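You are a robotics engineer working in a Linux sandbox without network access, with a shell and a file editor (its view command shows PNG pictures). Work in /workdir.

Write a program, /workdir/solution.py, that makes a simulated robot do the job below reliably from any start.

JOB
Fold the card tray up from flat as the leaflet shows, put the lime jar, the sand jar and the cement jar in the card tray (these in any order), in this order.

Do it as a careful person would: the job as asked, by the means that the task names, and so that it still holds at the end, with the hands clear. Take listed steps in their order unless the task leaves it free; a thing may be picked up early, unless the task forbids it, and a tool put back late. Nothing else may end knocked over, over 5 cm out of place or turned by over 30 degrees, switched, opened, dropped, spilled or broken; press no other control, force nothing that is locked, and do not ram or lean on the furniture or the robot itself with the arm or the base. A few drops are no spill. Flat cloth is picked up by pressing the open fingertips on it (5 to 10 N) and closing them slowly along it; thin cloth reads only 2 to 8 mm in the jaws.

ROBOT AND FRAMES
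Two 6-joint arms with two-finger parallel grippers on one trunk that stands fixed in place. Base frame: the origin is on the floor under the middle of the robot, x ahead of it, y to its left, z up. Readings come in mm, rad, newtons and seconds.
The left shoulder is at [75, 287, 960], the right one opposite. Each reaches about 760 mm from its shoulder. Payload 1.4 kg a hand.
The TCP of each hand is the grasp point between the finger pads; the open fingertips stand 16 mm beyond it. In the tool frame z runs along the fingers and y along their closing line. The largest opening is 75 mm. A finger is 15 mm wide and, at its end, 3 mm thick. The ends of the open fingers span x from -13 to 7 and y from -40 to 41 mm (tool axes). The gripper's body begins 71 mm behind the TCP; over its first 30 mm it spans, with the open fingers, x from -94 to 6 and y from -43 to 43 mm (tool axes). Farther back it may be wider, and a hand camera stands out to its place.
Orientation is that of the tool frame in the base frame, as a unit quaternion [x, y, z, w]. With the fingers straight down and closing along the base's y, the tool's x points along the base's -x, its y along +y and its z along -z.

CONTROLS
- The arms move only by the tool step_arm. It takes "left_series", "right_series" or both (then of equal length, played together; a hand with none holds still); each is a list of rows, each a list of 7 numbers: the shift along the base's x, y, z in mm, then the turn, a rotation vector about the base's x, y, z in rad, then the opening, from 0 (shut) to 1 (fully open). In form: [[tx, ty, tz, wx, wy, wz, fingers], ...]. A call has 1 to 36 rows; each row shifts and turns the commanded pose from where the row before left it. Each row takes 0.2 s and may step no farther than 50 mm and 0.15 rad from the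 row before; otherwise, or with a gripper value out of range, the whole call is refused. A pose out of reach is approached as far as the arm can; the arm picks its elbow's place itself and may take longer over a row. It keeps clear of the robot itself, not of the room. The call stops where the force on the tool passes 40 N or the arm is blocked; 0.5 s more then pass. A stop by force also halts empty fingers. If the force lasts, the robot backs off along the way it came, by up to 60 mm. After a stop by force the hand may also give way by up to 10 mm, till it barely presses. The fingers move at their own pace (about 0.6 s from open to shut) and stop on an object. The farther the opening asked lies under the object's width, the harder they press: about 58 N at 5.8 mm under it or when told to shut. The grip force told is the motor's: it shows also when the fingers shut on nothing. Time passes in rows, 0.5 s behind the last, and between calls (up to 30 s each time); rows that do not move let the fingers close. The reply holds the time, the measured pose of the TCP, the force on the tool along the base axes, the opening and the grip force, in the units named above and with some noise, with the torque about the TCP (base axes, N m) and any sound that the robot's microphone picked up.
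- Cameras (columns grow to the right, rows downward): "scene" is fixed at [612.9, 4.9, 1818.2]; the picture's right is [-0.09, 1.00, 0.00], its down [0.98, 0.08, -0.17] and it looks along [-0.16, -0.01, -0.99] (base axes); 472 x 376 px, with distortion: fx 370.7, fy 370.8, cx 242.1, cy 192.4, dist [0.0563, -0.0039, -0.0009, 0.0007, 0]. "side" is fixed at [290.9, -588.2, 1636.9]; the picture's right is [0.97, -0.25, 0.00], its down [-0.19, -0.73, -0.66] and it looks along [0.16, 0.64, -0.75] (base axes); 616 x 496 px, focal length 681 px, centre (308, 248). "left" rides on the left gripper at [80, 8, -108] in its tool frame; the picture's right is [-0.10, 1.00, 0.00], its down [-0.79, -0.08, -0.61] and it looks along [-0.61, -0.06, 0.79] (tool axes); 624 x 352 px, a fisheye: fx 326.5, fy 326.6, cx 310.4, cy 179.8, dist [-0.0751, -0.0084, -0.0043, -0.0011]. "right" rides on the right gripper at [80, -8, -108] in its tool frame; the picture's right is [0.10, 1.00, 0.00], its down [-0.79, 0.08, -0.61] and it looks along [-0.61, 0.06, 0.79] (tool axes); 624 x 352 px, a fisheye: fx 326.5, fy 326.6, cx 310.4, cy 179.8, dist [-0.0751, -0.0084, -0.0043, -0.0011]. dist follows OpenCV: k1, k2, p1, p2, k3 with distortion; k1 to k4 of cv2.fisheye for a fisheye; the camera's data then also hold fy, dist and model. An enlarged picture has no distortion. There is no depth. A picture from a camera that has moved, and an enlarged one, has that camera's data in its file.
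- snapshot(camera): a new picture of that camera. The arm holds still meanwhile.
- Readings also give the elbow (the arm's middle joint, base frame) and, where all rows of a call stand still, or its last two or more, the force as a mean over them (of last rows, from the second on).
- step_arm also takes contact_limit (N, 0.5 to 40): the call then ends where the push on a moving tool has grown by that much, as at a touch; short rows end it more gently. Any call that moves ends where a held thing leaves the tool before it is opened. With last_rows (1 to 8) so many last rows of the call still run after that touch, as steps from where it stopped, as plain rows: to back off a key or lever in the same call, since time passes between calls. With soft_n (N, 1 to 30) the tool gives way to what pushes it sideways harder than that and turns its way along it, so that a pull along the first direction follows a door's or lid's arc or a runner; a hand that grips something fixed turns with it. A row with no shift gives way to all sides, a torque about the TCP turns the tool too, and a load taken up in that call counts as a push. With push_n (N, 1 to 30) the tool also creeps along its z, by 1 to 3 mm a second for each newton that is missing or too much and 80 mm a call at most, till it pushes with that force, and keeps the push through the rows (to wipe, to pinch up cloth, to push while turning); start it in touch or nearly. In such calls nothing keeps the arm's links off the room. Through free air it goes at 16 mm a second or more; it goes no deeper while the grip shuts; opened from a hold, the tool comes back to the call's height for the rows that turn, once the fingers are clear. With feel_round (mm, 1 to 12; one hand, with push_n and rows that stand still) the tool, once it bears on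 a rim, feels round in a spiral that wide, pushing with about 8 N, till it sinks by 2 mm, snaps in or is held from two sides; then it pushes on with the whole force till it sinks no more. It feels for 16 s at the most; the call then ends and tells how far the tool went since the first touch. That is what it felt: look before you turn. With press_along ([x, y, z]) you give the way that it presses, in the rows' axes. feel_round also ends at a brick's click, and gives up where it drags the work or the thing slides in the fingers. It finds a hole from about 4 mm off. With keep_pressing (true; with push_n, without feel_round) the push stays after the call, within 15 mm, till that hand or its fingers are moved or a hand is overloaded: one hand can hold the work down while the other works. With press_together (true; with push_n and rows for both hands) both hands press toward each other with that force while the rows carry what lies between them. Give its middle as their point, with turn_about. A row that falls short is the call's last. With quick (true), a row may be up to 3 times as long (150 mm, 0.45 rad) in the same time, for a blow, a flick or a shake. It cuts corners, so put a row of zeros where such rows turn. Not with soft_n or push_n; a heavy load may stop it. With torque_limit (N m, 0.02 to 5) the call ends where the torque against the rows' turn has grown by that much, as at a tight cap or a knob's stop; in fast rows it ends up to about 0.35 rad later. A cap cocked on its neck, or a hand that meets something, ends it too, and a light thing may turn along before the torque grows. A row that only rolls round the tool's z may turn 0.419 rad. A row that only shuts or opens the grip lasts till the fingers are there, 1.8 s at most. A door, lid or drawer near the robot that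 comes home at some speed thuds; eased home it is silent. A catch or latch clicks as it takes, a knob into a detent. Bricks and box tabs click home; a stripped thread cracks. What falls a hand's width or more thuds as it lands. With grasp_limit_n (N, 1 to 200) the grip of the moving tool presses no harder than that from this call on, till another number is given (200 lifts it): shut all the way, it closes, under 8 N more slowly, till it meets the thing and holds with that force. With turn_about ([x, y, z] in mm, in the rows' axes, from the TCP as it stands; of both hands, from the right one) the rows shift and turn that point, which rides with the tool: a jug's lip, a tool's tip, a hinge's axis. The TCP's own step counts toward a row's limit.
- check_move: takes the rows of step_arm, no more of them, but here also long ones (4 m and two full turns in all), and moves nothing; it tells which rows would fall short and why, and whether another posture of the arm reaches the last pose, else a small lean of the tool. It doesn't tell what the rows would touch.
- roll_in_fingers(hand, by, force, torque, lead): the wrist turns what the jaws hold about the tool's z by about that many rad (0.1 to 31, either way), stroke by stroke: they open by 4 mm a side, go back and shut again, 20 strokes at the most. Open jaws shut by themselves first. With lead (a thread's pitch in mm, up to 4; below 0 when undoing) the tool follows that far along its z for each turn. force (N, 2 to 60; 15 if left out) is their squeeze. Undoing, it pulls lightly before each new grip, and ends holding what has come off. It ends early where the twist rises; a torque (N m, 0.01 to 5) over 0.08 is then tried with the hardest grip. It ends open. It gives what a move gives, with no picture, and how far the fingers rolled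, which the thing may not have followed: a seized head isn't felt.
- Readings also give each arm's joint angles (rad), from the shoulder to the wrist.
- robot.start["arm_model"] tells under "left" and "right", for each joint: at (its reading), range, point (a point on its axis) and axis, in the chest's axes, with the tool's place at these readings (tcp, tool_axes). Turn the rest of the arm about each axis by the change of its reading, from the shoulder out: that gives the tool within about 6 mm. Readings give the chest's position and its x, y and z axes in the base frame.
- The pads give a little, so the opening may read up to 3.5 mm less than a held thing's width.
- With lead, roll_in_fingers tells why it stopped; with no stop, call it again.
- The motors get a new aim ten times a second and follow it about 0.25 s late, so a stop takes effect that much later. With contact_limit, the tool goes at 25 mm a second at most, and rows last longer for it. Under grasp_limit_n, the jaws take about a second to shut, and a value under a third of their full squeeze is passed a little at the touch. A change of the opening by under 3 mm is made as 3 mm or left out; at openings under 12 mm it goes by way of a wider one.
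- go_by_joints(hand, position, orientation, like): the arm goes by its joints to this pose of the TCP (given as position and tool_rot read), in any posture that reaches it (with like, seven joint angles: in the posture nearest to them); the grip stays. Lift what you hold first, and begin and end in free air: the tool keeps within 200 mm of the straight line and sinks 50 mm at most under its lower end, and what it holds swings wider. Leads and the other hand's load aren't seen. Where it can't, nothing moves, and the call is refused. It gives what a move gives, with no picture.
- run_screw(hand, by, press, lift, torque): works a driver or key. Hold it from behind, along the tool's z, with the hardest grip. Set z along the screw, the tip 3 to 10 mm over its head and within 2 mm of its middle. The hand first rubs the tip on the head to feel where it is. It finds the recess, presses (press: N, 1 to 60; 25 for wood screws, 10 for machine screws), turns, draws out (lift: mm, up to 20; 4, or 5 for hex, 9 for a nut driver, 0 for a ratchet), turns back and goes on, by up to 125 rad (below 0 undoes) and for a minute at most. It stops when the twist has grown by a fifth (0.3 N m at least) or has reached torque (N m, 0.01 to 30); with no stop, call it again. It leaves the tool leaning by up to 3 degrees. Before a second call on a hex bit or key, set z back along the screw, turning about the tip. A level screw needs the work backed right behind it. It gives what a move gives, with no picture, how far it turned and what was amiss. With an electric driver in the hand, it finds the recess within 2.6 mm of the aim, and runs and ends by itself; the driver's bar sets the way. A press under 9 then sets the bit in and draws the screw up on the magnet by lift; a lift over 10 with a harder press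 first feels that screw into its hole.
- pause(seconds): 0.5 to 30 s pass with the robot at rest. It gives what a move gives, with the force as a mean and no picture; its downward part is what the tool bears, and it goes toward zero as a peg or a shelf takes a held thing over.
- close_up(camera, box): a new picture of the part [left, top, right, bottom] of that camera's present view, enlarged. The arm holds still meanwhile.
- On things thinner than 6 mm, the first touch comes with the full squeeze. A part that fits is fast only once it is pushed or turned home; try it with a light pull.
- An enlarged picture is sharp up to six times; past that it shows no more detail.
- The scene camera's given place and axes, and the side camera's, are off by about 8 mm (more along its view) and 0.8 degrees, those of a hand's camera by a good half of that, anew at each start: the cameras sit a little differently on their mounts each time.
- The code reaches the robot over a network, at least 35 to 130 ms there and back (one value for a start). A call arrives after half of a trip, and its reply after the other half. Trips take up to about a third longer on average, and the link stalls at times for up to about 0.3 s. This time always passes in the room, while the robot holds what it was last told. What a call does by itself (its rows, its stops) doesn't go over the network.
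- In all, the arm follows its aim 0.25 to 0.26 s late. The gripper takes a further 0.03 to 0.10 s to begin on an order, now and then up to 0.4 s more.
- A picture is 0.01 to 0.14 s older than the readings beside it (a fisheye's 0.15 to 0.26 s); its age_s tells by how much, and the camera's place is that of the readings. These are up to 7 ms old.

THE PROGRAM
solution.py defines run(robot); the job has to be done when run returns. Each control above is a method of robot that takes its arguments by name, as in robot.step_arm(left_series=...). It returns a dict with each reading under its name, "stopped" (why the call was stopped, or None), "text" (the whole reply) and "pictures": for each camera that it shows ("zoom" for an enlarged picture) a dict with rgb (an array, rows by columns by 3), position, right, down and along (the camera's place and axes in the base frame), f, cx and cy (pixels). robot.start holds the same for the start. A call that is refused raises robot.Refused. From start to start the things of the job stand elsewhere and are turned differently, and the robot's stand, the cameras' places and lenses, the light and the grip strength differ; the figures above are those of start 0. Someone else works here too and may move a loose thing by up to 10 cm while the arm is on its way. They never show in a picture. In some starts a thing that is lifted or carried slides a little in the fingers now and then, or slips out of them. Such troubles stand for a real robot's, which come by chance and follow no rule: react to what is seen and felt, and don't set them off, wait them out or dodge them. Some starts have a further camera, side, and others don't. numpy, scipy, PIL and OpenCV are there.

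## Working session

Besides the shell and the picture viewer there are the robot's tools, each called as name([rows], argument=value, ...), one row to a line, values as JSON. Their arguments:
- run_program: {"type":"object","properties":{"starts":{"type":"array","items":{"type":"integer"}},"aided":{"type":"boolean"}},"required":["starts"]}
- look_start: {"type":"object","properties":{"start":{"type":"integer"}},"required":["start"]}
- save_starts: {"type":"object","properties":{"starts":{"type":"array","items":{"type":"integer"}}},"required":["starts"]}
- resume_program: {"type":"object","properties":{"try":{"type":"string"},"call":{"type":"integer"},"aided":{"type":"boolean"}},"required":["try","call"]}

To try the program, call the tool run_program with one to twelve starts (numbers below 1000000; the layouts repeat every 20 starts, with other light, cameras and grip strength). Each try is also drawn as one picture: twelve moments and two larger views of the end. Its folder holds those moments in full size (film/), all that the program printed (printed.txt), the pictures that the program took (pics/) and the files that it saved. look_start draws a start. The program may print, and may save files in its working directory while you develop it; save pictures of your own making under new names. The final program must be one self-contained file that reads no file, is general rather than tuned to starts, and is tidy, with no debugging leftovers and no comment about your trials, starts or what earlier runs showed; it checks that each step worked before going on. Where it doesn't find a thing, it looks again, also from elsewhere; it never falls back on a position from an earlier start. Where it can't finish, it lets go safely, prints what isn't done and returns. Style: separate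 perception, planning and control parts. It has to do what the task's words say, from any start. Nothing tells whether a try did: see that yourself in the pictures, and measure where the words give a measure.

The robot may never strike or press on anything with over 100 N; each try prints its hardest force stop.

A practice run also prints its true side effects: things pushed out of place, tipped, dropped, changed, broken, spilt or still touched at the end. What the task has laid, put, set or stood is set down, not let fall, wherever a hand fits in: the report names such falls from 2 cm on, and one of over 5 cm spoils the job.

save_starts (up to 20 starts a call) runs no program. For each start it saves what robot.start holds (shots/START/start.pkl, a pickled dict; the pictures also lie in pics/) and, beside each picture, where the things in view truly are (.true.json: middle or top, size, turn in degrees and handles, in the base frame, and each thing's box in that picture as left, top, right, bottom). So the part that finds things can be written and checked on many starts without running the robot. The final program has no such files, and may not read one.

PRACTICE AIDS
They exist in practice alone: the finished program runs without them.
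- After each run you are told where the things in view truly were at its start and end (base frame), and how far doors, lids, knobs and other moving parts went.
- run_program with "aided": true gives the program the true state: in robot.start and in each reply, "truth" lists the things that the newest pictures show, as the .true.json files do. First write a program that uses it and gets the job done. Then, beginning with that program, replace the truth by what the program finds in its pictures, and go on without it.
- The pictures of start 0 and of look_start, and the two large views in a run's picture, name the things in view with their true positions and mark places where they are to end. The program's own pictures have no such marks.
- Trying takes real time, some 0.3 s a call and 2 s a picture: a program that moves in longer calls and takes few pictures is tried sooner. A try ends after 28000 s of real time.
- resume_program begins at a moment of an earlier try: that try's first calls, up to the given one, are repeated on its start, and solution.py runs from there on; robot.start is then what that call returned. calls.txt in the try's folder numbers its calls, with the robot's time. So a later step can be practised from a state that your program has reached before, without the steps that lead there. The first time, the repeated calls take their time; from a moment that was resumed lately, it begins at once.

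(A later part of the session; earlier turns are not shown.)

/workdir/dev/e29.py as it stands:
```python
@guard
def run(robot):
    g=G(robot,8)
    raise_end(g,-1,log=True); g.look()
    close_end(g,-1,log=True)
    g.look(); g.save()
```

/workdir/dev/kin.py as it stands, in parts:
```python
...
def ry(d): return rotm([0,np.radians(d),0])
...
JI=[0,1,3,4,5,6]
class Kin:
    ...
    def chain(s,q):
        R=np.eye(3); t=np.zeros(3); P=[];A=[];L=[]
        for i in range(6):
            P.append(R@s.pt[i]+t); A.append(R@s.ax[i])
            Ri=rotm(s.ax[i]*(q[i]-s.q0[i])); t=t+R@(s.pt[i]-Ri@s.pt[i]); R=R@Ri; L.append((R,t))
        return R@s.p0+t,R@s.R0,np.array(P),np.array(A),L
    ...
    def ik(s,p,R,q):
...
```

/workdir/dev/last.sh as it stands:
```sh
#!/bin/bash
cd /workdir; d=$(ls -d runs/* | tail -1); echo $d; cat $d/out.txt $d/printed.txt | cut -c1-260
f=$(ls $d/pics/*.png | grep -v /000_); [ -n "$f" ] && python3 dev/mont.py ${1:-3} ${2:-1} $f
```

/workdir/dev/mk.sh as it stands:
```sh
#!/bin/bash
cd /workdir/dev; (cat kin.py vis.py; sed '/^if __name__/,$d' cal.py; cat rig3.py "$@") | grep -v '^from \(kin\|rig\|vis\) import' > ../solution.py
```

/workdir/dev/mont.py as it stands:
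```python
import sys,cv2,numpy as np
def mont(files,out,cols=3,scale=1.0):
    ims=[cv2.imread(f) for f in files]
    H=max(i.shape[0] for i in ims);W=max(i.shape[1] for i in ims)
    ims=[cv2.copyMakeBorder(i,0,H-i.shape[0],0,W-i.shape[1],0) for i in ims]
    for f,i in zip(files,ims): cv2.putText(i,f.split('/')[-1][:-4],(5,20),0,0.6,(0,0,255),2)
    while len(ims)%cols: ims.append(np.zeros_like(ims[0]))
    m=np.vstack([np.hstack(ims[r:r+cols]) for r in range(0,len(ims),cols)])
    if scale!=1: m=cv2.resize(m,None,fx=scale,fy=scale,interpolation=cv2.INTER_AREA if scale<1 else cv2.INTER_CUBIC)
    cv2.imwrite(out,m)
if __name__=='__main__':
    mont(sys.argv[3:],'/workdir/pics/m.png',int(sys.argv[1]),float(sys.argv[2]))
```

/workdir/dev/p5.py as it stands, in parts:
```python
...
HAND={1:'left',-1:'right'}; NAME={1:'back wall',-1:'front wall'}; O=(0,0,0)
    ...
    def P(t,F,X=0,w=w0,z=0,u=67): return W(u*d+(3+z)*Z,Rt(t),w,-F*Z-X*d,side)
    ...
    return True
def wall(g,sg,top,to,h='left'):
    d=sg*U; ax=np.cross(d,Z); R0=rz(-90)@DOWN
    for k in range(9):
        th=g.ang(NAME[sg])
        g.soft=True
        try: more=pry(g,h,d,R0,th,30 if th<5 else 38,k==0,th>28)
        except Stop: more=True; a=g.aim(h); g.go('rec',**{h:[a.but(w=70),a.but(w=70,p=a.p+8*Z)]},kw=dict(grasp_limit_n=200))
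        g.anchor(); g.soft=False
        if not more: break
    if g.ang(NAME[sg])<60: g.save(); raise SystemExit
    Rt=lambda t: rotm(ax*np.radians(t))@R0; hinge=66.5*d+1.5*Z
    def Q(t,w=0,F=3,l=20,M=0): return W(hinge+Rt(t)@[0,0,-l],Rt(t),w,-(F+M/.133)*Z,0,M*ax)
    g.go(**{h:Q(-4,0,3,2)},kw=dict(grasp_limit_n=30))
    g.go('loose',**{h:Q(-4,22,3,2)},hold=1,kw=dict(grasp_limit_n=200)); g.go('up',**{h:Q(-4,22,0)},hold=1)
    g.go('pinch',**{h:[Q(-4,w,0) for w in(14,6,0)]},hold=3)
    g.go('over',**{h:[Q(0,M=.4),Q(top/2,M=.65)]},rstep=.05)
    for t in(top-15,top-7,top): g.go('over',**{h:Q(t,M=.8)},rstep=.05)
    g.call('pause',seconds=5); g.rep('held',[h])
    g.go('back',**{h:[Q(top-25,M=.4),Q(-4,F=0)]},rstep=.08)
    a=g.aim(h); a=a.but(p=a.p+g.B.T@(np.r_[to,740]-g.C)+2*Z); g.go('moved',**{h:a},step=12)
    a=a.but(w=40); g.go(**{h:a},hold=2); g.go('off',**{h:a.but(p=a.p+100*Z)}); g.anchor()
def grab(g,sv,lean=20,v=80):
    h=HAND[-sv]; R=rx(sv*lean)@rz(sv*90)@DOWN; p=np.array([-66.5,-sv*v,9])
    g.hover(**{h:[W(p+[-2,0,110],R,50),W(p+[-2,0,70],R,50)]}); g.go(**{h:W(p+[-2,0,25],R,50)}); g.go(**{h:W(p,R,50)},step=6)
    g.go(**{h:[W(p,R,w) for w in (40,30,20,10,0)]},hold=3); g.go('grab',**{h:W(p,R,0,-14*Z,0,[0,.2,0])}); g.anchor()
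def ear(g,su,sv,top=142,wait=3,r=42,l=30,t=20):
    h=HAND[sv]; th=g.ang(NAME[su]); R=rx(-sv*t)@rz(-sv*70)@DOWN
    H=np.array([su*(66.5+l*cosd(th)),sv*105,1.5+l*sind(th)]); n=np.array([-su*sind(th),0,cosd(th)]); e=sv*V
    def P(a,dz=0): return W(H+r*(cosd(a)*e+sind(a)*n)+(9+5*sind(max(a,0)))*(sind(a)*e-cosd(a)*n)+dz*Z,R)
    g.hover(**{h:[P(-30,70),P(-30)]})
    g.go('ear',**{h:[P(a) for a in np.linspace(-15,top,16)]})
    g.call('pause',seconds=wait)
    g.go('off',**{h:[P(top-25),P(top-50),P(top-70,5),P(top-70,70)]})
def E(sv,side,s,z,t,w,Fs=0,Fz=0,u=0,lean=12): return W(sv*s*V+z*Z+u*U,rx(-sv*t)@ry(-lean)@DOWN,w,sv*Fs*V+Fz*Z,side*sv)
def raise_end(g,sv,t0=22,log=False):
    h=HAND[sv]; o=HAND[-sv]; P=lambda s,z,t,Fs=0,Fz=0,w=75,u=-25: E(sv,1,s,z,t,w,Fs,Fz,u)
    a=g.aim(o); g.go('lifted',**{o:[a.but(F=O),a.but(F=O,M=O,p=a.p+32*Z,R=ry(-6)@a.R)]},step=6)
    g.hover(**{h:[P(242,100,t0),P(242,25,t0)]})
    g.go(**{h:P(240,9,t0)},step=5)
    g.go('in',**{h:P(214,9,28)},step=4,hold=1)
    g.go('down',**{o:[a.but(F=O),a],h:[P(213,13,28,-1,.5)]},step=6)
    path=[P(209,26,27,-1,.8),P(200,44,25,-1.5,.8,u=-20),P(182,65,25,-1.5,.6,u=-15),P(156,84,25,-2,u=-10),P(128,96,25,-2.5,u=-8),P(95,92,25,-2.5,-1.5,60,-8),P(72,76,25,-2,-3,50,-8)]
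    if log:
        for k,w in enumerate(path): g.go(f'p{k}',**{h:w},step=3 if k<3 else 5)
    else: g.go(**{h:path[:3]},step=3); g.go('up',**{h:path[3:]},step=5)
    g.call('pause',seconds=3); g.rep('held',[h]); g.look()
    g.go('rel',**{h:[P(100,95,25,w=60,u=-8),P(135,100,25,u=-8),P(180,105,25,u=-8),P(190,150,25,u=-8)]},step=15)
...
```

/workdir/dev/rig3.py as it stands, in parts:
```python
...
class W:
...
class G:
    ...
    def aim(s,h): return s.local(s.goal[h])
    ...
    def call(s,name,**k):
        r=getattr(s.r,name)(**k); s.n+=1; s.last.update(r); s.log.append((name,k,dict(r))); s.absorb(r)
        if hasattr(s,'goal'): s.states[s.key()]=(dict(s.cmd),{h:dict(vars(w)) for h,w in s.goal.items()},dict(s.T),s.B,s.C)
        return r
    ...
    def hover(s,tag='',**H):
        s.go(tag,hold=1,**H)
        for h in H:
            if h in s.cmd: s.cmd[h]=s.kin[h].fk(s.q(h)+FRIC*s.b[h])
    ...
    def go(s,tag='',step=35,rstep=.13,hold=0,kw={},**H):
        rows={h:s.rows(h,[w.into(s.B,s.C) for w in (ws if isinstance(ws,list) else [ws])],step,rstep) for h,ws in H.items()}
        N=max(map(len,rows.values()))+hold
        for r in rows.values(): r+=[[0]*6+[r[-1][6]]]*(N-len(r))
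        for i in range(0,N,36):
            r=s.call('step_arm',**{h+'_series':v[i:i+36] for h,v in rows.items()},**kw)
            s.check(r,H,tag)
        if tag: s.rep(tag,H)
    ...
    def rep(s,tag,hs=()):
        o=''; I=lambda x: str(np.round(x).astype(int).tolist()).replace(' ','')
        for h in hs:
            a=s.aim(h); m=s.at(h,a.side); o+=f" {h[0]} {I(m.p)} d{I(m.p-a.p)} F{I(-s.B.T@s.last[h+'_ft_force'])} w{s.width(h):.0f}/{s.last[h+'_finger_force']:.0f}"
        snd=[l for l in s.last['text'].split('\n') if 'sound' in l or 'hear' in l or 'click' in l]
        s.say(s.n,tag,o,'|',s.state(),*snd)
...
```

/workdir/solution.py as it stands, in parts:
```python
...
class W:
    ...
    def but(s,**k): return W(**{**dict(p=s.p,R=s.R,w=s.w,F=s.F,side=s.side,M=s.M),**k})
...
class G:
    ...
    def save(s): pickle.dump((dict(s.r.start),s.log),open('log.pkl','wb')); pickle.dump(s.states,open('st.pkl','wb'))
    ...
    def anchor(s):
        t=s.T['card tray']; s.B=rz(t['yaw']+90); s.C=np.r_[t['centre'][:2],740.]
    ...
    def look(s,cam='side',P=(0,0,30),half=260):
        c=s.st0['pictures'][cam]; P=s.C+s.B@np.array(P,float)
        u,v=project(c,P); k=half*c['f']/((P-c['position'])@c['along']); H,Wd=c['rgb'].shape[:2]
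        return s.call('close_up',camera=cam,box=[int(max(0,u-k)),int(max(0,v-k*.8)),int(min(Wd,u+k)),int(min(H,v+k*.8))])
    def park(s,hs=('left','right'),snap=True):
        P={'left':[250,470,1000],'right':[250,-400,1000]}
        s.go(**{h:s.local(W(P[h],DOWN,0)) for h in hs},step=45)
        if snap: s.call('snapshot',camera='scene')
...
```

```bash
cd /workdir; cut -c1-190 runs/032_start8/out.txt; grep -h "" runs/033_start8/out.txt | cut -c1-190 | head -30
```

```text
4 close  l [-1,172,0] d[-1,4,-3] F[0,-2,-12] w58/8 | tray [0, 0, 1] yaw -1 tilt 0 F=67 B=76 lfe=71 lbe=78
5 lift  l [1,177,10] d[1,9,7] F[-1,-4,-7] w44/5 | tray [0, 0, 1] yaw -1 tilt 0 F=67 B=73 lfe=71 lbe=94 lt=8 li=38
9 rel  l [-2,170,12] d[-2,-1,0] F[0,0,1] w75/0 | tray [0, 0, 1] yaw -1 tilt 0 F=67 B=65 lfe=71 lbe=78 li=16
13 in  l [0,220,1] d[0,-4,0] F[-1,-2,1] w75/0 | tray [0, 0, 1] yaw -1 tilt 0 F=67 B=65 lfe=71 lbe=78 li=17
14 p0  l [0,217,10] d[0,-5,4] F[-4,-3,2] w75/0 | tray [0, 0, 1] yaw -1 tilt 0 F=67 B=65 lfe=71 lbe=78 li=21
15 p1  l [0,211,26] d[0,-5,4] F[-1,-1,2] w75/1 | tray [0, 0, 1] yaw -1 tilt 0 F=67 B=65 lfe=71 lbe=78 lo=6 lt=4 li=25
16 p2  l [0,199,45] d[0,-5,3] F[-1,-2,1] w75/0 | tray [0, 0, 1] yaw -1 tilt 0 F=67 B=65 lfe=71 lbe=78 lo=12 lt=8 li=32
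17 p3  l [0,179,69] d[0,-3,4] F[-1,-3,0] w75/1 | tray [0, 0, 1] yaw -1 tilt 0 F=67 B=65 lfe=71 lbe=78 lo=26 lt=10 li=35
18 p4  l [0,152,87] d[0,-4,3] F[-2,-3,0] w75/1 | tray [0, 0, 1] yaw -1 tilt 0 F=67 B=65 lfe=71 lbe=78 lo=45 lt=10 li=36
19 p5  l [0,120,101] d[0,-8,5] F[-7,-2,1] w75/0 | tray [0, 0, 1] yaw -1 tilt 0 F=66 B=65 lfe=79 lbe=79 lo=68 lt=8 li=32
20 p6  l [0,87,97] d[0,-8,5] F[-2,-1,-1] w75/0 | tray [0, 0, 1] yaw -1 tilt 0 F=66 B=65 lfe=88 lbe=88 lo=88 lt=8 li=32
21 p7  l [0,69,84] d[0,-3,6] F[0,-1,-4] w75/0 | tray [0, 0, 1] yaw -1 tilt 0 F=66 B=65 lfe=103 lbe=102 lo=95 lt=13 li=42
22 held  l [0,68,84] d[0,-4,6] F[0,-1,-4] w75/0 | tray [0, 0, 1] yaw -1 tilt 0 F=66 B=65 lfe=104 lbe=103 lo=96 lt=13 li=43
23 rel  l [1,187,151] d[1,-3,1] F[-4,-2,0] w75/0 | tray [0, 0, 1] yaw -1 tilt 0 F=66 B=65 lfe=72 lbe=78 lo=54 li=23
26 c0  l [-12,148,96] d[0,-2,4] F[-3,-3,0] w42/0 | tray [0, 0, 1] yaw -1 tilt 0 F=66 B=65 lfe=75 lbe=78 lo=60 lt=2 li=23
27 c1  l [-13,115,103] d[-1,-10,6] F[4,0,0] w42/0 | tray [0, 0, 1] yaw -1 tilt 0 F=66 B=65 lfe=84 lbe=84 lo=78 lt=2 li=23
28 c2  l [-14,87,95] d[-2,-8,3] F[0,-2,-1] w42/0 | tray [0, 0, 1] yaw -1 tilt 0 F=66 B=65 lfe=92 lbe=92 lo=91 lt=6 li=31
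29 c3  l [-13,68,83] d[-1,-6,5] F[0,-2,-3] w42/0 | tray [0, 0, 1] yaw -1 tilt 0 F=65 B=65 lfe=108 lbe=108 lo=98 lt=12 li=42
30 c4  l [-13,62,73] d[-1,-8,11] F[-2,-5,-7] w42/0 | tray [0, 0, 1] yaw -1 tilt 0 F=66 B=66 lfe=113 lbe=113 lo=100 lt=12 li=55
31 c5  l [-12,60,68] d[0,-11,23] F[0,-6,-17] w41/0 | tray [0, 0, 1] yaw -1 tilt 0 F=66 B=66 lfe=115 lbe=115 lo=100 lt=10 li=62
32 c6  l [-12,60,65] d[0,-16,35] F[0,-5,-24] w34/0 | tray [0, 0, 1] yaw -1 tilt 0 F=67 B=67 lfe=116 lbe=116 lo=100 lt=10 li=66
33 c7  l [-13,65,63] d[-1,-20,49] F[1,-1,-29] w26/6 | tray [0, 0, 1] yaw -1 tilt 0 F=67 B=67 lfe=118 lbe=118 lo=100 lt=14 li=62
34 c8  l [-13,77,67] d[-1,-21,55] F[0,-1,-5] w12/0 | tray [0, 0, 1] yaw -1 tilt 0 F=67 B=67 lfe=117 lbe=117 lo=99 lt=15 li=62
STOP stopped in row 2 (left hand): the force on the tool passed its limit at 40 N (the readings are from after the stop); the commanded pose is now the measured one []
6 close  l [61,0,-1] d[3,0,-4] F[-2,1,-21] w64/10 | tray [1, 0, 1] yaw 0 tilt 0 
7 lift  l [52,-2,-2] d[-6,-2,-5] F[-7,2,-21] w63/10 | tray [1, 0, 1] yaw 0 tilt 0 B=25
11 rel  l [59,0,9] d[0,0,-3] F[1,1,0] w75/0 | tray [-1, 1, 2] yaw 0 tilt 0 B=9
14 close  l [62,-2,0] d[4,-2,-3] F[-1,1,-18] w63/7 | tray [2, 0, 1] yaw 0 tilt 0 B=9
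15 lift  l [59,1,2] d[1,1,-1] F[-1,0,-7] w20/0 | tray [-7, 1, 2] yaw 0 tilt 0 B=13
17 loose  l [66,-1,4] d[0,-1,0] F[-1,1,-2] w14/0 | tray [-14, -1, 12] yaw 0 tilt 9 B=9
18 up  l [66,0,9] d[-1,0,-3] F[0,1,1] w14/0 | tray [-15, -1, 1] yaw 0 tilt 0 B=10
19 pinch  l [66,0,10] d[-2,0,-2] F[0,-1,0] w0/39 | tray [-15, -1, 1] yaw 0 tilt 0 B=10
20 over  l [56,0,3] d[-1,0,-3] F[0,1,-6] w0/39 | tray [-15, -1, 2] yaw 0 tilt 0 B=9
21 held  l [56,0,3] d[-1,0,-3] F[-1,1,-5] w0/39 | tray [-15, -1, 2] yaw 0 tilt 0 B=9
22 back  l [66,-1,16] d[-1,-1,3] F[7,-2,-1] w0/39 | tray [-16, -1, 1] yaw 0 tilt 0 B=9
23 moved  l [120,6,19] d[0,-2,4] F[7,-2,-1] w0/38 | tray [-16, -1, 1] yaw 0 tilt 0 B=9
25 off  l [118,7,113] d[-3,-1,-2] F[2,0,2] w40/0 | tray [-16, -1, 1] yaw 0 tilt 0 B=9
27   l [-62,0,3] d[-4,0,0] F[-1,1,-8] w75/0 | tray [0, 0, 1] yaw 0 tilt 0 B=9
STOP None ["left hand out of reach, approached as far as the arm can: row 8 (row 8: the arm would meet the robot's body; short by 6.0 mm and 0.017 rad)"]
```

View /workdir/pics/m.png

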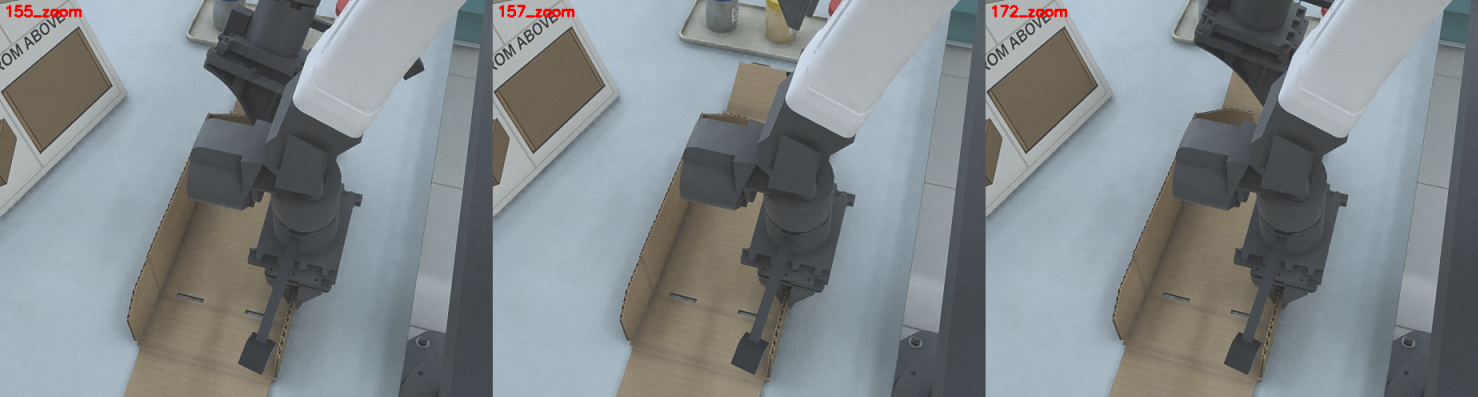

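```bash
cd /workdir/dev; python3 - <<'E'
s=open('p5.py').read()
a=s.index('def raise_end')
new='''def lean(g,sv,deg,dz=0,F=14,M=0):
    o=HAND[-sv]; a=g.held; h=np.array([-66.5,0,1.5]); h[1]=a.p[1]; R=ry(-deg)
    return {o:W(h+R@(a.p-h)+dz*Z,R@a.R,0,-F*Z,0,[0,M,0])}
def raise_end(g,sv,t0=22,log=False):
    h=HAND[sv]; o=HAND[-sv]; P=lambda s,z,t,Fs=0,Fz=0,w=75,u=-25: E(sv,1,s,z,t,w,Fs,Fz,u)
    g.held=g.aim(o); g.go(**lean(g,sv,14)); g.go(**lean(g,sv,14,0,0)); g.go('lifted',**lean(g,sv,14,30,0),step=6)
    g.hover(**{h:[P(242,100,t0),P(242,25,t0)]})
    g.go(**{h:P(240,9,t0)},step=5)
    g.go('in',**{h:P(215,9,28)},step=4,hold=1)
    g.go('down',**lean(g,sv,14,0,0),**{h:[P(215,13,28,-1,.5)]},step=6); g.go(**lean(g,sv,14))
    path=[P(208,37,27,-1,.8),P(191,63,25,-1.3,.8,u=-20),P(167,82,25,-1.7,.6,u=-15),P(140,90,25,-2,u=-10),P(115,90,25,-2.5,u=-8),P(95,87,25,-2.5,-1,60,-8),P(78,80,25,-2,-3,50,-8)]
    if log:
        for k,w in enumerate(path): g.go(f'p{k}',**{h:w},step=3 if k<3 else 5)
    else: g.go(**{h:path[:3]},step=3); g.go('up',**{h:path[3:]},step=5)
    g.call('pause',seconds=3); g.rep('held',[h])
    g.go('rel',**{h:[P(100,95,25,w=60,u=-8),P(135,100,25,u=-8),P(180,105,25,u=-8),P(190,150,25,u=-8)]},step=15)
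    g.go('upright',**lean(g,sv,0,M=.2))
def close_end(g,sv,log=False):
    h=HAND[sv]; P=lambda s,z,t,w=56,Fs=0,Fz=0: E(sv,-1,s,z,t,w,Fs,Fz,-4)
    g.hover(**{h:[P(185,140,25),P(180,92,25)]})
    path=[P(150,90,25,56,-1),P(125,92,25,56,-2.5),P(97,90,25,56,-3,-1.5),P(76,82,22,56,-2.5,-4),P(71,64,12,52,-1,-7),P(72,48,4,44,0,-8),P(76,33,0,37,1,-7),P(85,18,0,28,1,-4),P(95,14,0,17,0,-2)]
    for k,w in enumerate(path): g.go(f'c{k}' if log else '',**{h:w},step=6)
    g.go('pinch',**{h:P(104,14,0,0,0,-2)},hold=3)
    g.go(**{h:P(90,14,0,30)},hold=1); g.go('off',**{h:P(90,100,0,30)})
'''
s=s[:a]+new
open('p5.py','w').write(s)
E
sed -i 's/raise_end(g,-1,log=True); g.look()/raise_end(g,-1,log=True)/' e29.py
bash mk.sh p5.py e29.py; cd ..; python3 dev/dry.py 8 049_start8:107
```

```text
(no output)
```

resume_program(try="049_start8", call=107, aided=true)

```text
start 8: the program ran to its end; ended at 303 s after 32 calls; force stops 0; side effects: keep box front is still touched; picture: runs/051_start8/film.png
truly, at the start (base frame, mm): card tray middle [365.0, 180.0, 741.0], turned -90.0 degrees; lime jar middle [323.0, -140.0, 777.0], turned -90.0 degrees; card tray inside top [369.0, 180.0, 743.0], turned -90.0 degrees; sand jar middle [405.0, -140.0, 777.0], turned -90.0 degrees; cement jar middle [487.0, -140.0, 777.0], turned -90.0 degrees; jar tray middle [405.0, -140.0, 745.0], turned -90.0 degrees; card tray front wall middle [269.0, 180.0, 741.0], turned to 0.0 degrees (shut 90.0, open 0.0); card tray right inner wall middle [365.0, -22.0, 741.0], turned to 0.0 degrees (shut 90.0, open 0.0); card tray right front ear middle [271.0, 45.0, 741.0], turned to 0.0 degrees (shut 90.0, open 0.0); card tray right wall top middle [365.0, 10.0, 741.0],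 turned to 0.0 degrees (shut 90.0, open 0.0); card tray right outer wall middle [365.0, 42.0, 741.0], turned to 0.0 degrees (shut 90.0, open 0.0); card tray back wall middle [461.0, 180.0, 741.0], turned to 0.0 degrees (shut 90.0, open 0.0); card tray left front ear middle [271.0, 315.0, 741.0], turned to 0.0 degrees (shut 90.0, open 0.0); card tray left outer wall middle [365.0, 318.0, 741.0], turned to 0.0 degrees (shut 90.0, open 0.0); card tray right back ear middle [459.0, 45.0, 741.0], turned to 0.0 degrees (shut 90.0, open 0.0); card tray left wall top middle [365.0, 350.0, 741.0], turned to 0.0 degrees (shut 90.0, open 0.0)
truly, at the end (base frame, mm): card tray middle [368.0, 198.0, 742.0], turned -91.0 degrees; lime jar middle [323.0, -140.0, 777.0], turned -90.0 degrees; card tray inside top [372.0, 198.0, 743.0], turned -91.0 degrees; sand jar middle [405.0, -140.0, 777.0], turned -90.0 degrees; cement jar middle [487.0, -140.0, 777.0], turned -90.0 degrees; card tray right inner wall middle [366.0, 78.0, 810.0], turned to 66.2 degrees (shut 90.0, open 0.0); card tray left front ear middle [303.0, 334.0, 769.0], turned to 0.1 degrees (shut 90.0, open 0.0); card tray right wall top middle [366.0, 55.0, 791.0], turned to 28.9 degrees (shut 90.0, open 0.0); card tray front wall middle [301.0, 199.0, 771.0], turned to 90.1 degrees (shut 90.0, open 0.0); card tray left outer wall middle [369.0, 336.0, 742.0], turned to 0.3 degrees (shut 90.0, open 0.0); card tray right front ear middle [330.0, 93.0, 769.0], turned to 87.4 degrees (shut 90.0, open 0.0); card tray right outer wall middle [366.0, 73.0, 765.0], turned to 52.9 degrees (shut 90.0, open 0.0); card tray right back ear middle [409.0, 88.0, 774.0], turned to 80.8 degrees (shut 90.0, open 0.0); card tray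 left wall top middle [370.0, 368.0, 742.0], turned to -0.1 degrees (shut 90.0, open 0.0); card tray left inner wall middle [370.0, 400.0, 742.0], turned to -0.1 degrees (shut 90.0, open 0.0); card tray left back ear middle [441.0, 332.0, 769.0], turned to -1.1 degrees (shut 90.0, open 0.0)
truly, parts that move: card tray front wall turns from 90 (shut) to 0 (open) degrees: 0 at the start, 0 to 90.1 on the way, 90.1 at the end; card tray right inner wall turns from 90 (shut) to 0 (open) degrees: 0 at the start, 0 to 123.4 on the way, 66.2 at the end; card tray right front ear turns from 90 (shut) to 0 (open) degrees: 0 at the start, 0 to 106.9 on the way, 87.4 at the end; card tray right wall top turns from 90 (shut) to 0 (open) degrees: 0 at the start, -0.1 to 56.7 on the way, 28.9 at the end; card tray right outer wall turns from 90 (shut) to 0 (open) degrees: 0 at the start, 0 to 94.6 on the way, 52.9 at the end; card tray back wall turns from 90 (shut) to 0 (open) degrees: 0 at the start, 0 to 82.6 on the way, 82.6 at the end; card tray left front ear turns from 90 (shut) to 0 (open) degrees: 0 at the start, 0 to 0.1 on the way, 0.1 at the end; card tray left outer wall turns from 90 (shut) to 0 (open) degrees: 0 at the start, 0 to 0.3 on the way, 0.3 at the end
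```

```bash
cd /workdir; bash dev/last.sh 3 0.8 | sed 's/tray//; s/tilt 0//'
```

```text
runs/051_start8
resumed
3 lifted  l [-68,79,39] d[1,-1,0] F[0,0,2] w3/12 |  [-1, 1, 17] yaw -1 tilt 12 F=64 B=80? rfe=74 rbe=81
6 in  r [-25,-221,6] d[0,-6,-3] F[0,1,-1] w75/0 |  [-1, 2, 17] yaw -1 tilt 12 F=64 B=80? rfe=74 rbe=81
7 down  l [-69,81,8] d[0,1,0] F[0,0,-2] w3/12 r [-24,-218,11] d[1,-3,-2] F[-1,2,2] w75/0 |  [-1, 3, 2] yaw -1  F=76 B=80? rfe=74 rbe=81 ro=7 rt=4 ri=3
9 p0  r [-23,-209,37] d[2,-1,0] F[1,3,1] w75/0 |  [0, 4, 2] yaw -1  F=75 B=80? rfe=74 rbe=81 ro=15 rt=9 ri=8
10 p1  r [-19,-190,65] d[1,1,2] F[1,3,1] w75/0 |  [0, 5, 2] yaw 0  F=75 B=80? rfe=74 rbe=81 ro=32 rt=10 ri=9
11 p2  r [-15,-163,84] d[0,4,2] F[3,4,1] w75/0 |  [0, 5, 2] yaw 0  F=75 B=80? rfe=74 rbe=81 ro=49 rt=8 ri=7
12 p3  r [-10,-135,92] d[0,5,2] F[1,4,0] w75/0 |  [0, 5, 2] yaw 0  F=75 B=80? rfe=82 rbe=84 ro=67 rt=7 ri=6
13 p4  r [-7,-106,94] d[1,9,4] F[-1,2,-2] w75/0 |  [0, 5, 2] yaw 0  F=75 B=78 rfe=88 rbe=89 ro=87 rt=6 ri=5
14 p5  r [-6,-93,88] d[2,2,1] F[3,6,0] w60/1 |  [0, 5, 2] yaw 0  F=75 B=78 rfe=101 rbe=104 ro=93 rt=11 ri=9
15 p6  r [-5,-78,83] d[3,0,3] F[1,4,-3] w49/0 |  [1, 5, 1] yaw 0  F=75 B=78 rfe=107 rbe=114 ro=95 rt=32 ri=12
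16 held  r [-5,-78,83] d[3,0,3] F[1,3,-3] w49/0 |  [1, 5, 1] yaw 0  F=75 B=78 rfe=107 rbe=114 ro=95 rt=32 ri=12
17 rel  r [-7,-189,150] d[1,1,0] F[1,1,2] w75/0 |  [0, 5, 2] yaw 0  F=75 B=78? rfe=76 rbe=81 ro=52 rt=16
18 upright  l [-67,81,7] d[0,1,-2] F[0,0,-12] w3/12 |  [0, 5, 2] yaw 0  F=89 B=78 rfe=86 rbe=81? ro=49 rt=16
20 c0  r [-3,-147,93] d[1,3,3] F[2,2,0] w56/0 |  [0, 5, 2] yaw 0  F=89 B=78? rfe=88 rbe=81 ro=60 rt=16
21 c1  r [-4,-116,98] d[0,9,6] F[1,3,1] w56/0 |  [0, 5, 2] yaw 0  F=90 B=78? rfe=89 rbe=86 ro=79 rt=16
22 c2  r [-5,-91,93] d[-1,6,3] F[2,4,-1] w56/0 |  [0, 5, 2] yaw 0  F=90 B=78? rfe=90 rbe=92 ro=90 rt=23 ri=5
23 c3  r [-4,-76,80] d[0,0,-2] F[3,6,-3] w56/0 |  [0, 5, 1] yaw 0  F=90 B=78? rfe=90 rbe=96 ro=90 rt=50 ri=12
24 c4  r [-5,-71,66] d[-1,0,2] F[3,4,-6] w53/0 |  [0, 5, 1] yaw 0  F=90 B=78 rfe=90 rbe=97 ro=90 rt=57 ri=37
25 c5  r [-3,-70,44] d[1,2,-4] F[3,4,-5] w44/0 |  [0, 5, 1] yaw 0  F=90 B=78 rfe=90 rbe=91 ro=89 rt=41 ri=91
26 c6  r [-5,-71,35] d[-1,5,2] F[4,5,-7] w36/5 |  [0, 5, 1] yaw 0  F=90 B=79 rfe=90 rbe=89 ro=89 rt=40 ri=100
27 c7  r [-4,-76,34] d[0,9,16] F[-1,-3,-9] w29/10 |  [0, 5, 1] yaw 0  F=90 B=80 rfe=90 rbe=89 ro=89 rt=39 ri=107
28 c8  r [-4,-85,32] d[0,10,18] F[0,-2,-6] w20/23 |  [0, 5, 1] yaw 0  F=90 B=80 rfe=90 rbe=90 ro=90 rt=43 ri=115
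29 pinch  r [-5,-97,31] d[-1,7,17] F[2,1,-6] w8/50 |  [0, 5, 1] yaw 0  F=90 B=82 rfe=90 rbe=90 ro=90 rt=55 ri=123
31 off  r [-5,-89,99] d[-1,1,-1] F[0,-2,2] w30/0 |  [-1, 4, 2] yaw -1  F=90 B=83? rfe=87 rbe=81 ro=53 rt=29 ri=66
```

```bash
cd /workdir/dev; python3 - <<'E'
from cal import *
np.set_printoptions(precision=1)
st,log=pickle.load(open('../runs/049_start8/log.pkl','rb')); S=pickle.load(open('../runs/049_start8/st.pkl','rb')); last=dict(st); h='left'; k=Kin(st,h)
print(np.degrees(k.lim).T)
for n,(name,kw,r) in enumerate(log,1):
    last.update(r); s=S[(round(last['t'],1),*last['left_position'],*last['right_position'])]
    if n in(40,41,42,43,44,45,46,85,86):
        q=np.array(last[h+'_joint angles'])[JI]; qc,e=k.ik(*s[0][h],q); pp,RR,P,A,_=k.chain(q)
        tau=-(np.cross(A,pp-P)@r[h+'_ft_force']/1000+A@r[h+'_ft_torque'])
        print(n,'q',np.degrees(q),'dq',np.degrees(qc-q),'tau',tau,'F',r[h+'_ft_force'],r[h+'_ft_torque'],'elbow',r.get('left_elbow'),round(e,1))
E
```

```text
[[-148.  -88.    2.  -88.    2. -118.]
 [ 173.  118.  175.   88.  178.  118.]]
40 q [ 23.   42.7  92.7  45.8  86.1 -68.9] dq [-0.1 -0.2  0.3 -1.1  0.4 -0.2] tau [ 0.  -0.6 -0.5 -0.2  0.1 -0. ] F [-0.5, 0.2, -1.2] [-0.06, 0.11, -0.01] elbow [243.0, 222.0, 1153.9] 0.0
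41 q [ 31.9  25.2 135.7  -9.2 103.3 -63.3] dq [ 0.3  2.2  1.7 -1.6 -0.3  1. ] tau [-0.3  2.5  2.6  0.3 -0.   0.1] F [3.6, -3.3, 9.1] [0.34, 1.56, 0.41] elbow [172.0, 229.9, 1199.0] 0.0
42 q [ 37.2  29.8 148.4 -40.4 114.1 -63.6] dq [ 0.1  4.6  1.4 -0.2 -1.3  0.7] tau [-0.   5.7  2.4  0.7 -0.4  0.4] F [-0.4, -0.4, 24.9] [-0.17, 3.17, 0.18] elbow [180.0, 209.0, 1189.0] 0.0
43 q [ 39.5  37.3 152.7 -60.  119.9 -65.4] dq [ 0.3  4.9  0.5  1.6 -1.9  0.8] tau [-0.6  5.3  0.2  0.7 -0.6  0.2] F [-5.9, -1.2, 26.9] [-0.29, 3.55, 0.48] elbow [199.0, 186.0, 1170.0] 0.0
44 q [ 41.1  43.2 154.  -72.  123.  -67.3] dq [ 0.8  8.3  0.1 -2.9 -0.4  0.3] tau [-0.3  4.3 -0.2  0.9 -0.3  0.4] F [-3.3, 0.8, 21.9] [-0.39, 2.96, -0.12] elbow [210.9, 168.0, 1151.9] 0.0
45 q [ 41.1  43.2 154.1 -72.2 123.2 -67.3] dq [ 0.8  8.3 -0.  -2.8 -0.6  0.3] tau [-0.5  4.4 -0.4  0.9 -0.5  0.3] F [-4.8, -0.1, 22.5] [-0.33, 2.89, 0.16] elbow [210.9, 168.0, 1151.9] 0.0
46 q [ 22.7  44.2  89.6  49.1  85.9 -69.4] dq [ 0.2 -1.   3.4 -4.5  0.5  0.3] tau [ 0.  -0.2 -0.1  0.1  0.  -0. ] F [-0.1, 0.0, -0.8] [-0.01, -0.09, 0.04] elbow [247.8, 221.2, 1149.2] 0.0
85 q [ 22.9  53.1  84.5  69.7  76.  -73.3] dq [-0.1  3.2  1.  -2.  -1.5 -1.2] tau [ 0.2  2.5  0.4 -1.3 -0.2 -0.4] F [-0.8, 0.9, 9.0] [0.15, -0.09, 0.06] elbow [272.9, 210.0, 1118.9] 0.0
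86 q [ 21.7  61.9  73.8  81.   73.7 -76. ] dq [ 0.1  2.3  1.1 -4.8 -0.4 -1.2] tau [ 0.2  1.8 -0.9 -2.3  0.  -0.4] F [-4.2, 2.3, 9.2] [-0.06, -0.03, 0.09] elbow [295.1, 205.8, 1084.0] 0.0
```

View /workdir/runs/049_start8/film.png

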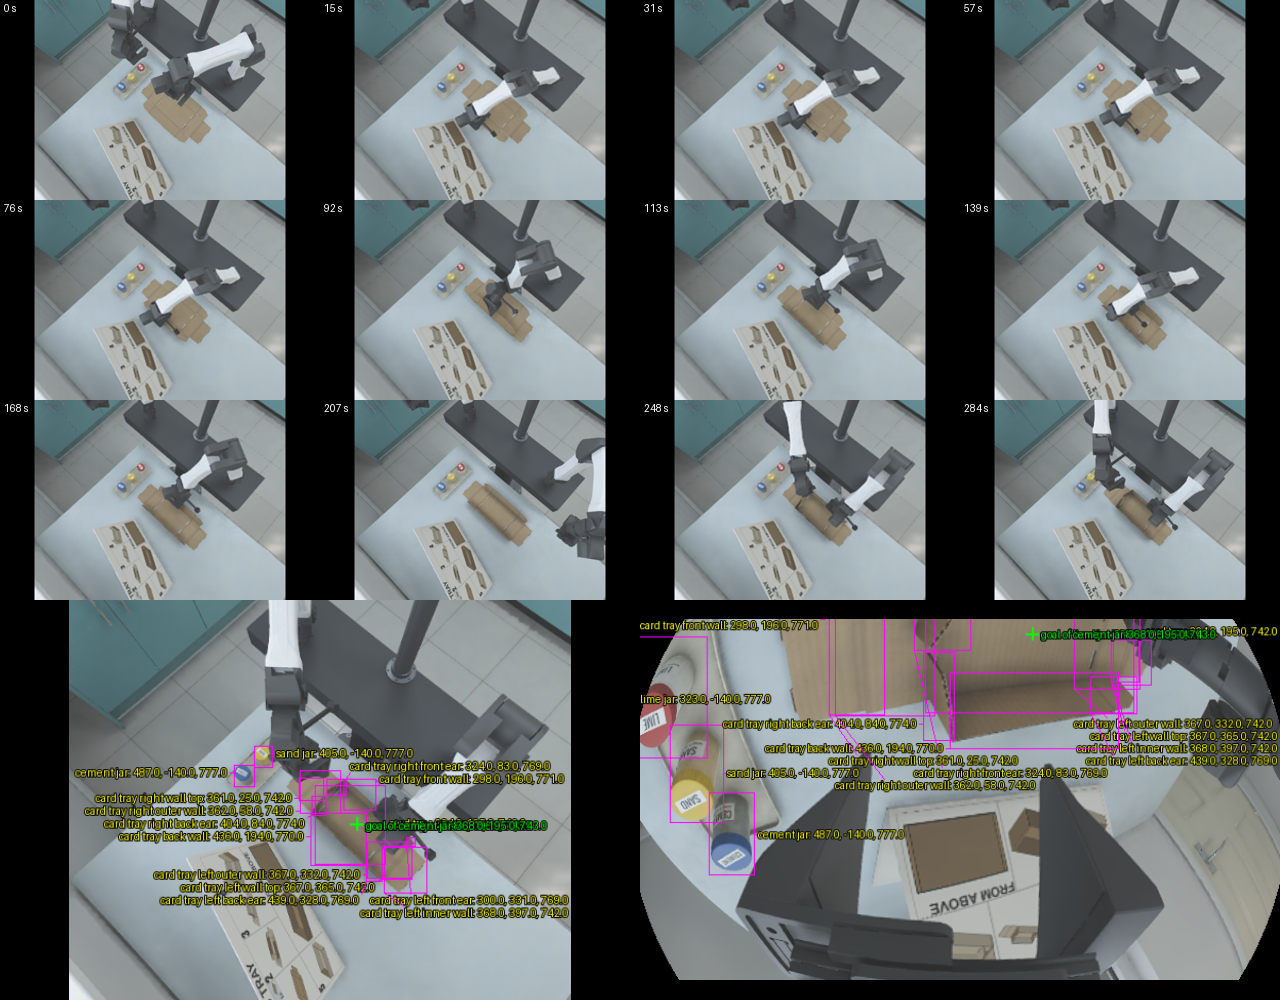

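```bash
cd /workdir/dev; python3 - <<'E'
s=open('p5.py').read()
a=s.index("    g.go(**{h:Q(-4,0,3,2)}"); b=s.index('def grab')
new='''    g.go(**{h:Q(-4,0,6,2)},kw=dict(grasp_limit_n=30))
    g.go('set',**{h:Q(26,0,4,2,.6)},rstep=.06,hold=5); g.go(**{h:Q(-8,0,3,2)},rstep=.08)
    a=Q(-8,36,2,2); a=a.but(p=a.p+6*d); g.go('loose',**{h:a},hold=1,kw=dict(grasp_limit_n=200)); g.anchor()
    a=Q(-8,36,0); a=a.but(p=a.p+6*d); g.hover('up',**{h:a})
    g.go(**{h:Q(-8,14,0)}); g.go('pinch',**{h:Q(-8,0,0)},hold=3)
    a=g.aim(h); sh=g.B.T@(np.r_[at,740]-g.C); g.go('moved',**{h:a.but(p=a.p+sh+1*Z)},step=12); g.C=np.r_[at,740.]
    g.go('over',**{h:[Q(0,M=.3),Q(top/2,M=.65)]},rstep=.05)
    for t in(top-18,top-12,top-6,top): g.go('over',**{h:Q(t,M=.9)},rstep=.05,hold=5)
    g.go('back',**{h:[Q(top-25,M=.4),Q(0,F=1)]},rstep=.08)
    a=g.aim(h); a=a.but(p=a.p+g.B.T@(np.r_[to,740]-g.C)+1*Z,F=O); g.go('moved',**{h:a},step=12)
    a=a.but(w=40); g.go(**{h:a},hold=2); g.go('off',**{h:a.but(p=a.p+100*Z)}); g.anchor()
'''
s=s[:a]+new+s[b:]
s=s.replace("def wall(g,sg,top,to,h='left')","def wall(g,sg,top,at,to,h='left')").replace("def Q(t,w=0,F=3,l=20,M=0)","def Q(t,w=0,F=3,l=24,M=0)")
open('p5.py','w').write(s)
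E
cat > e24.py <<'E'
@guard
def run(robot):
    g=G(robot,8); g.park()
    wall(g,1,70,[420,180],[410,190]); wall(g,-1,40,[365,195],[365,195])
    g.park(); g.anchor()
    grab(g,-1)
    for su in(1,-1): ear(g,su,-1,top=148)
    raise_end(g,-1); close_end(g,-1,log=True)
    g.look(); g.save()
E
bash mk.sh p5.py e24.py; cd ..; python3 dev/dry.py 8; sed -i 's/if g.ang(NAME\[sg\])<60: g.save(); raise SystemExit/if g.ang(NAME[sg])<60 and not hasattr(g.r,"k"): g.save(); raise SystemExit/' solution.py; python3 dev/dry.py 8;  bash dev/mk.sh p5.py e24.py
```

```text
   IK short left 18 [ 36.6  59.4 143.9 -88.  122.9 -77.4] [43.9  0.   9.7]
   IK short right 2 [ 41.2  78.3  18.4  69.3  76.  -25.9] [ 96.5 -99.2  45.2]
   IK short right 23 [ 41.7  78.3  18.8  68.8  76.1 -25.4] [ 96.5 -93.2  43.9]
```

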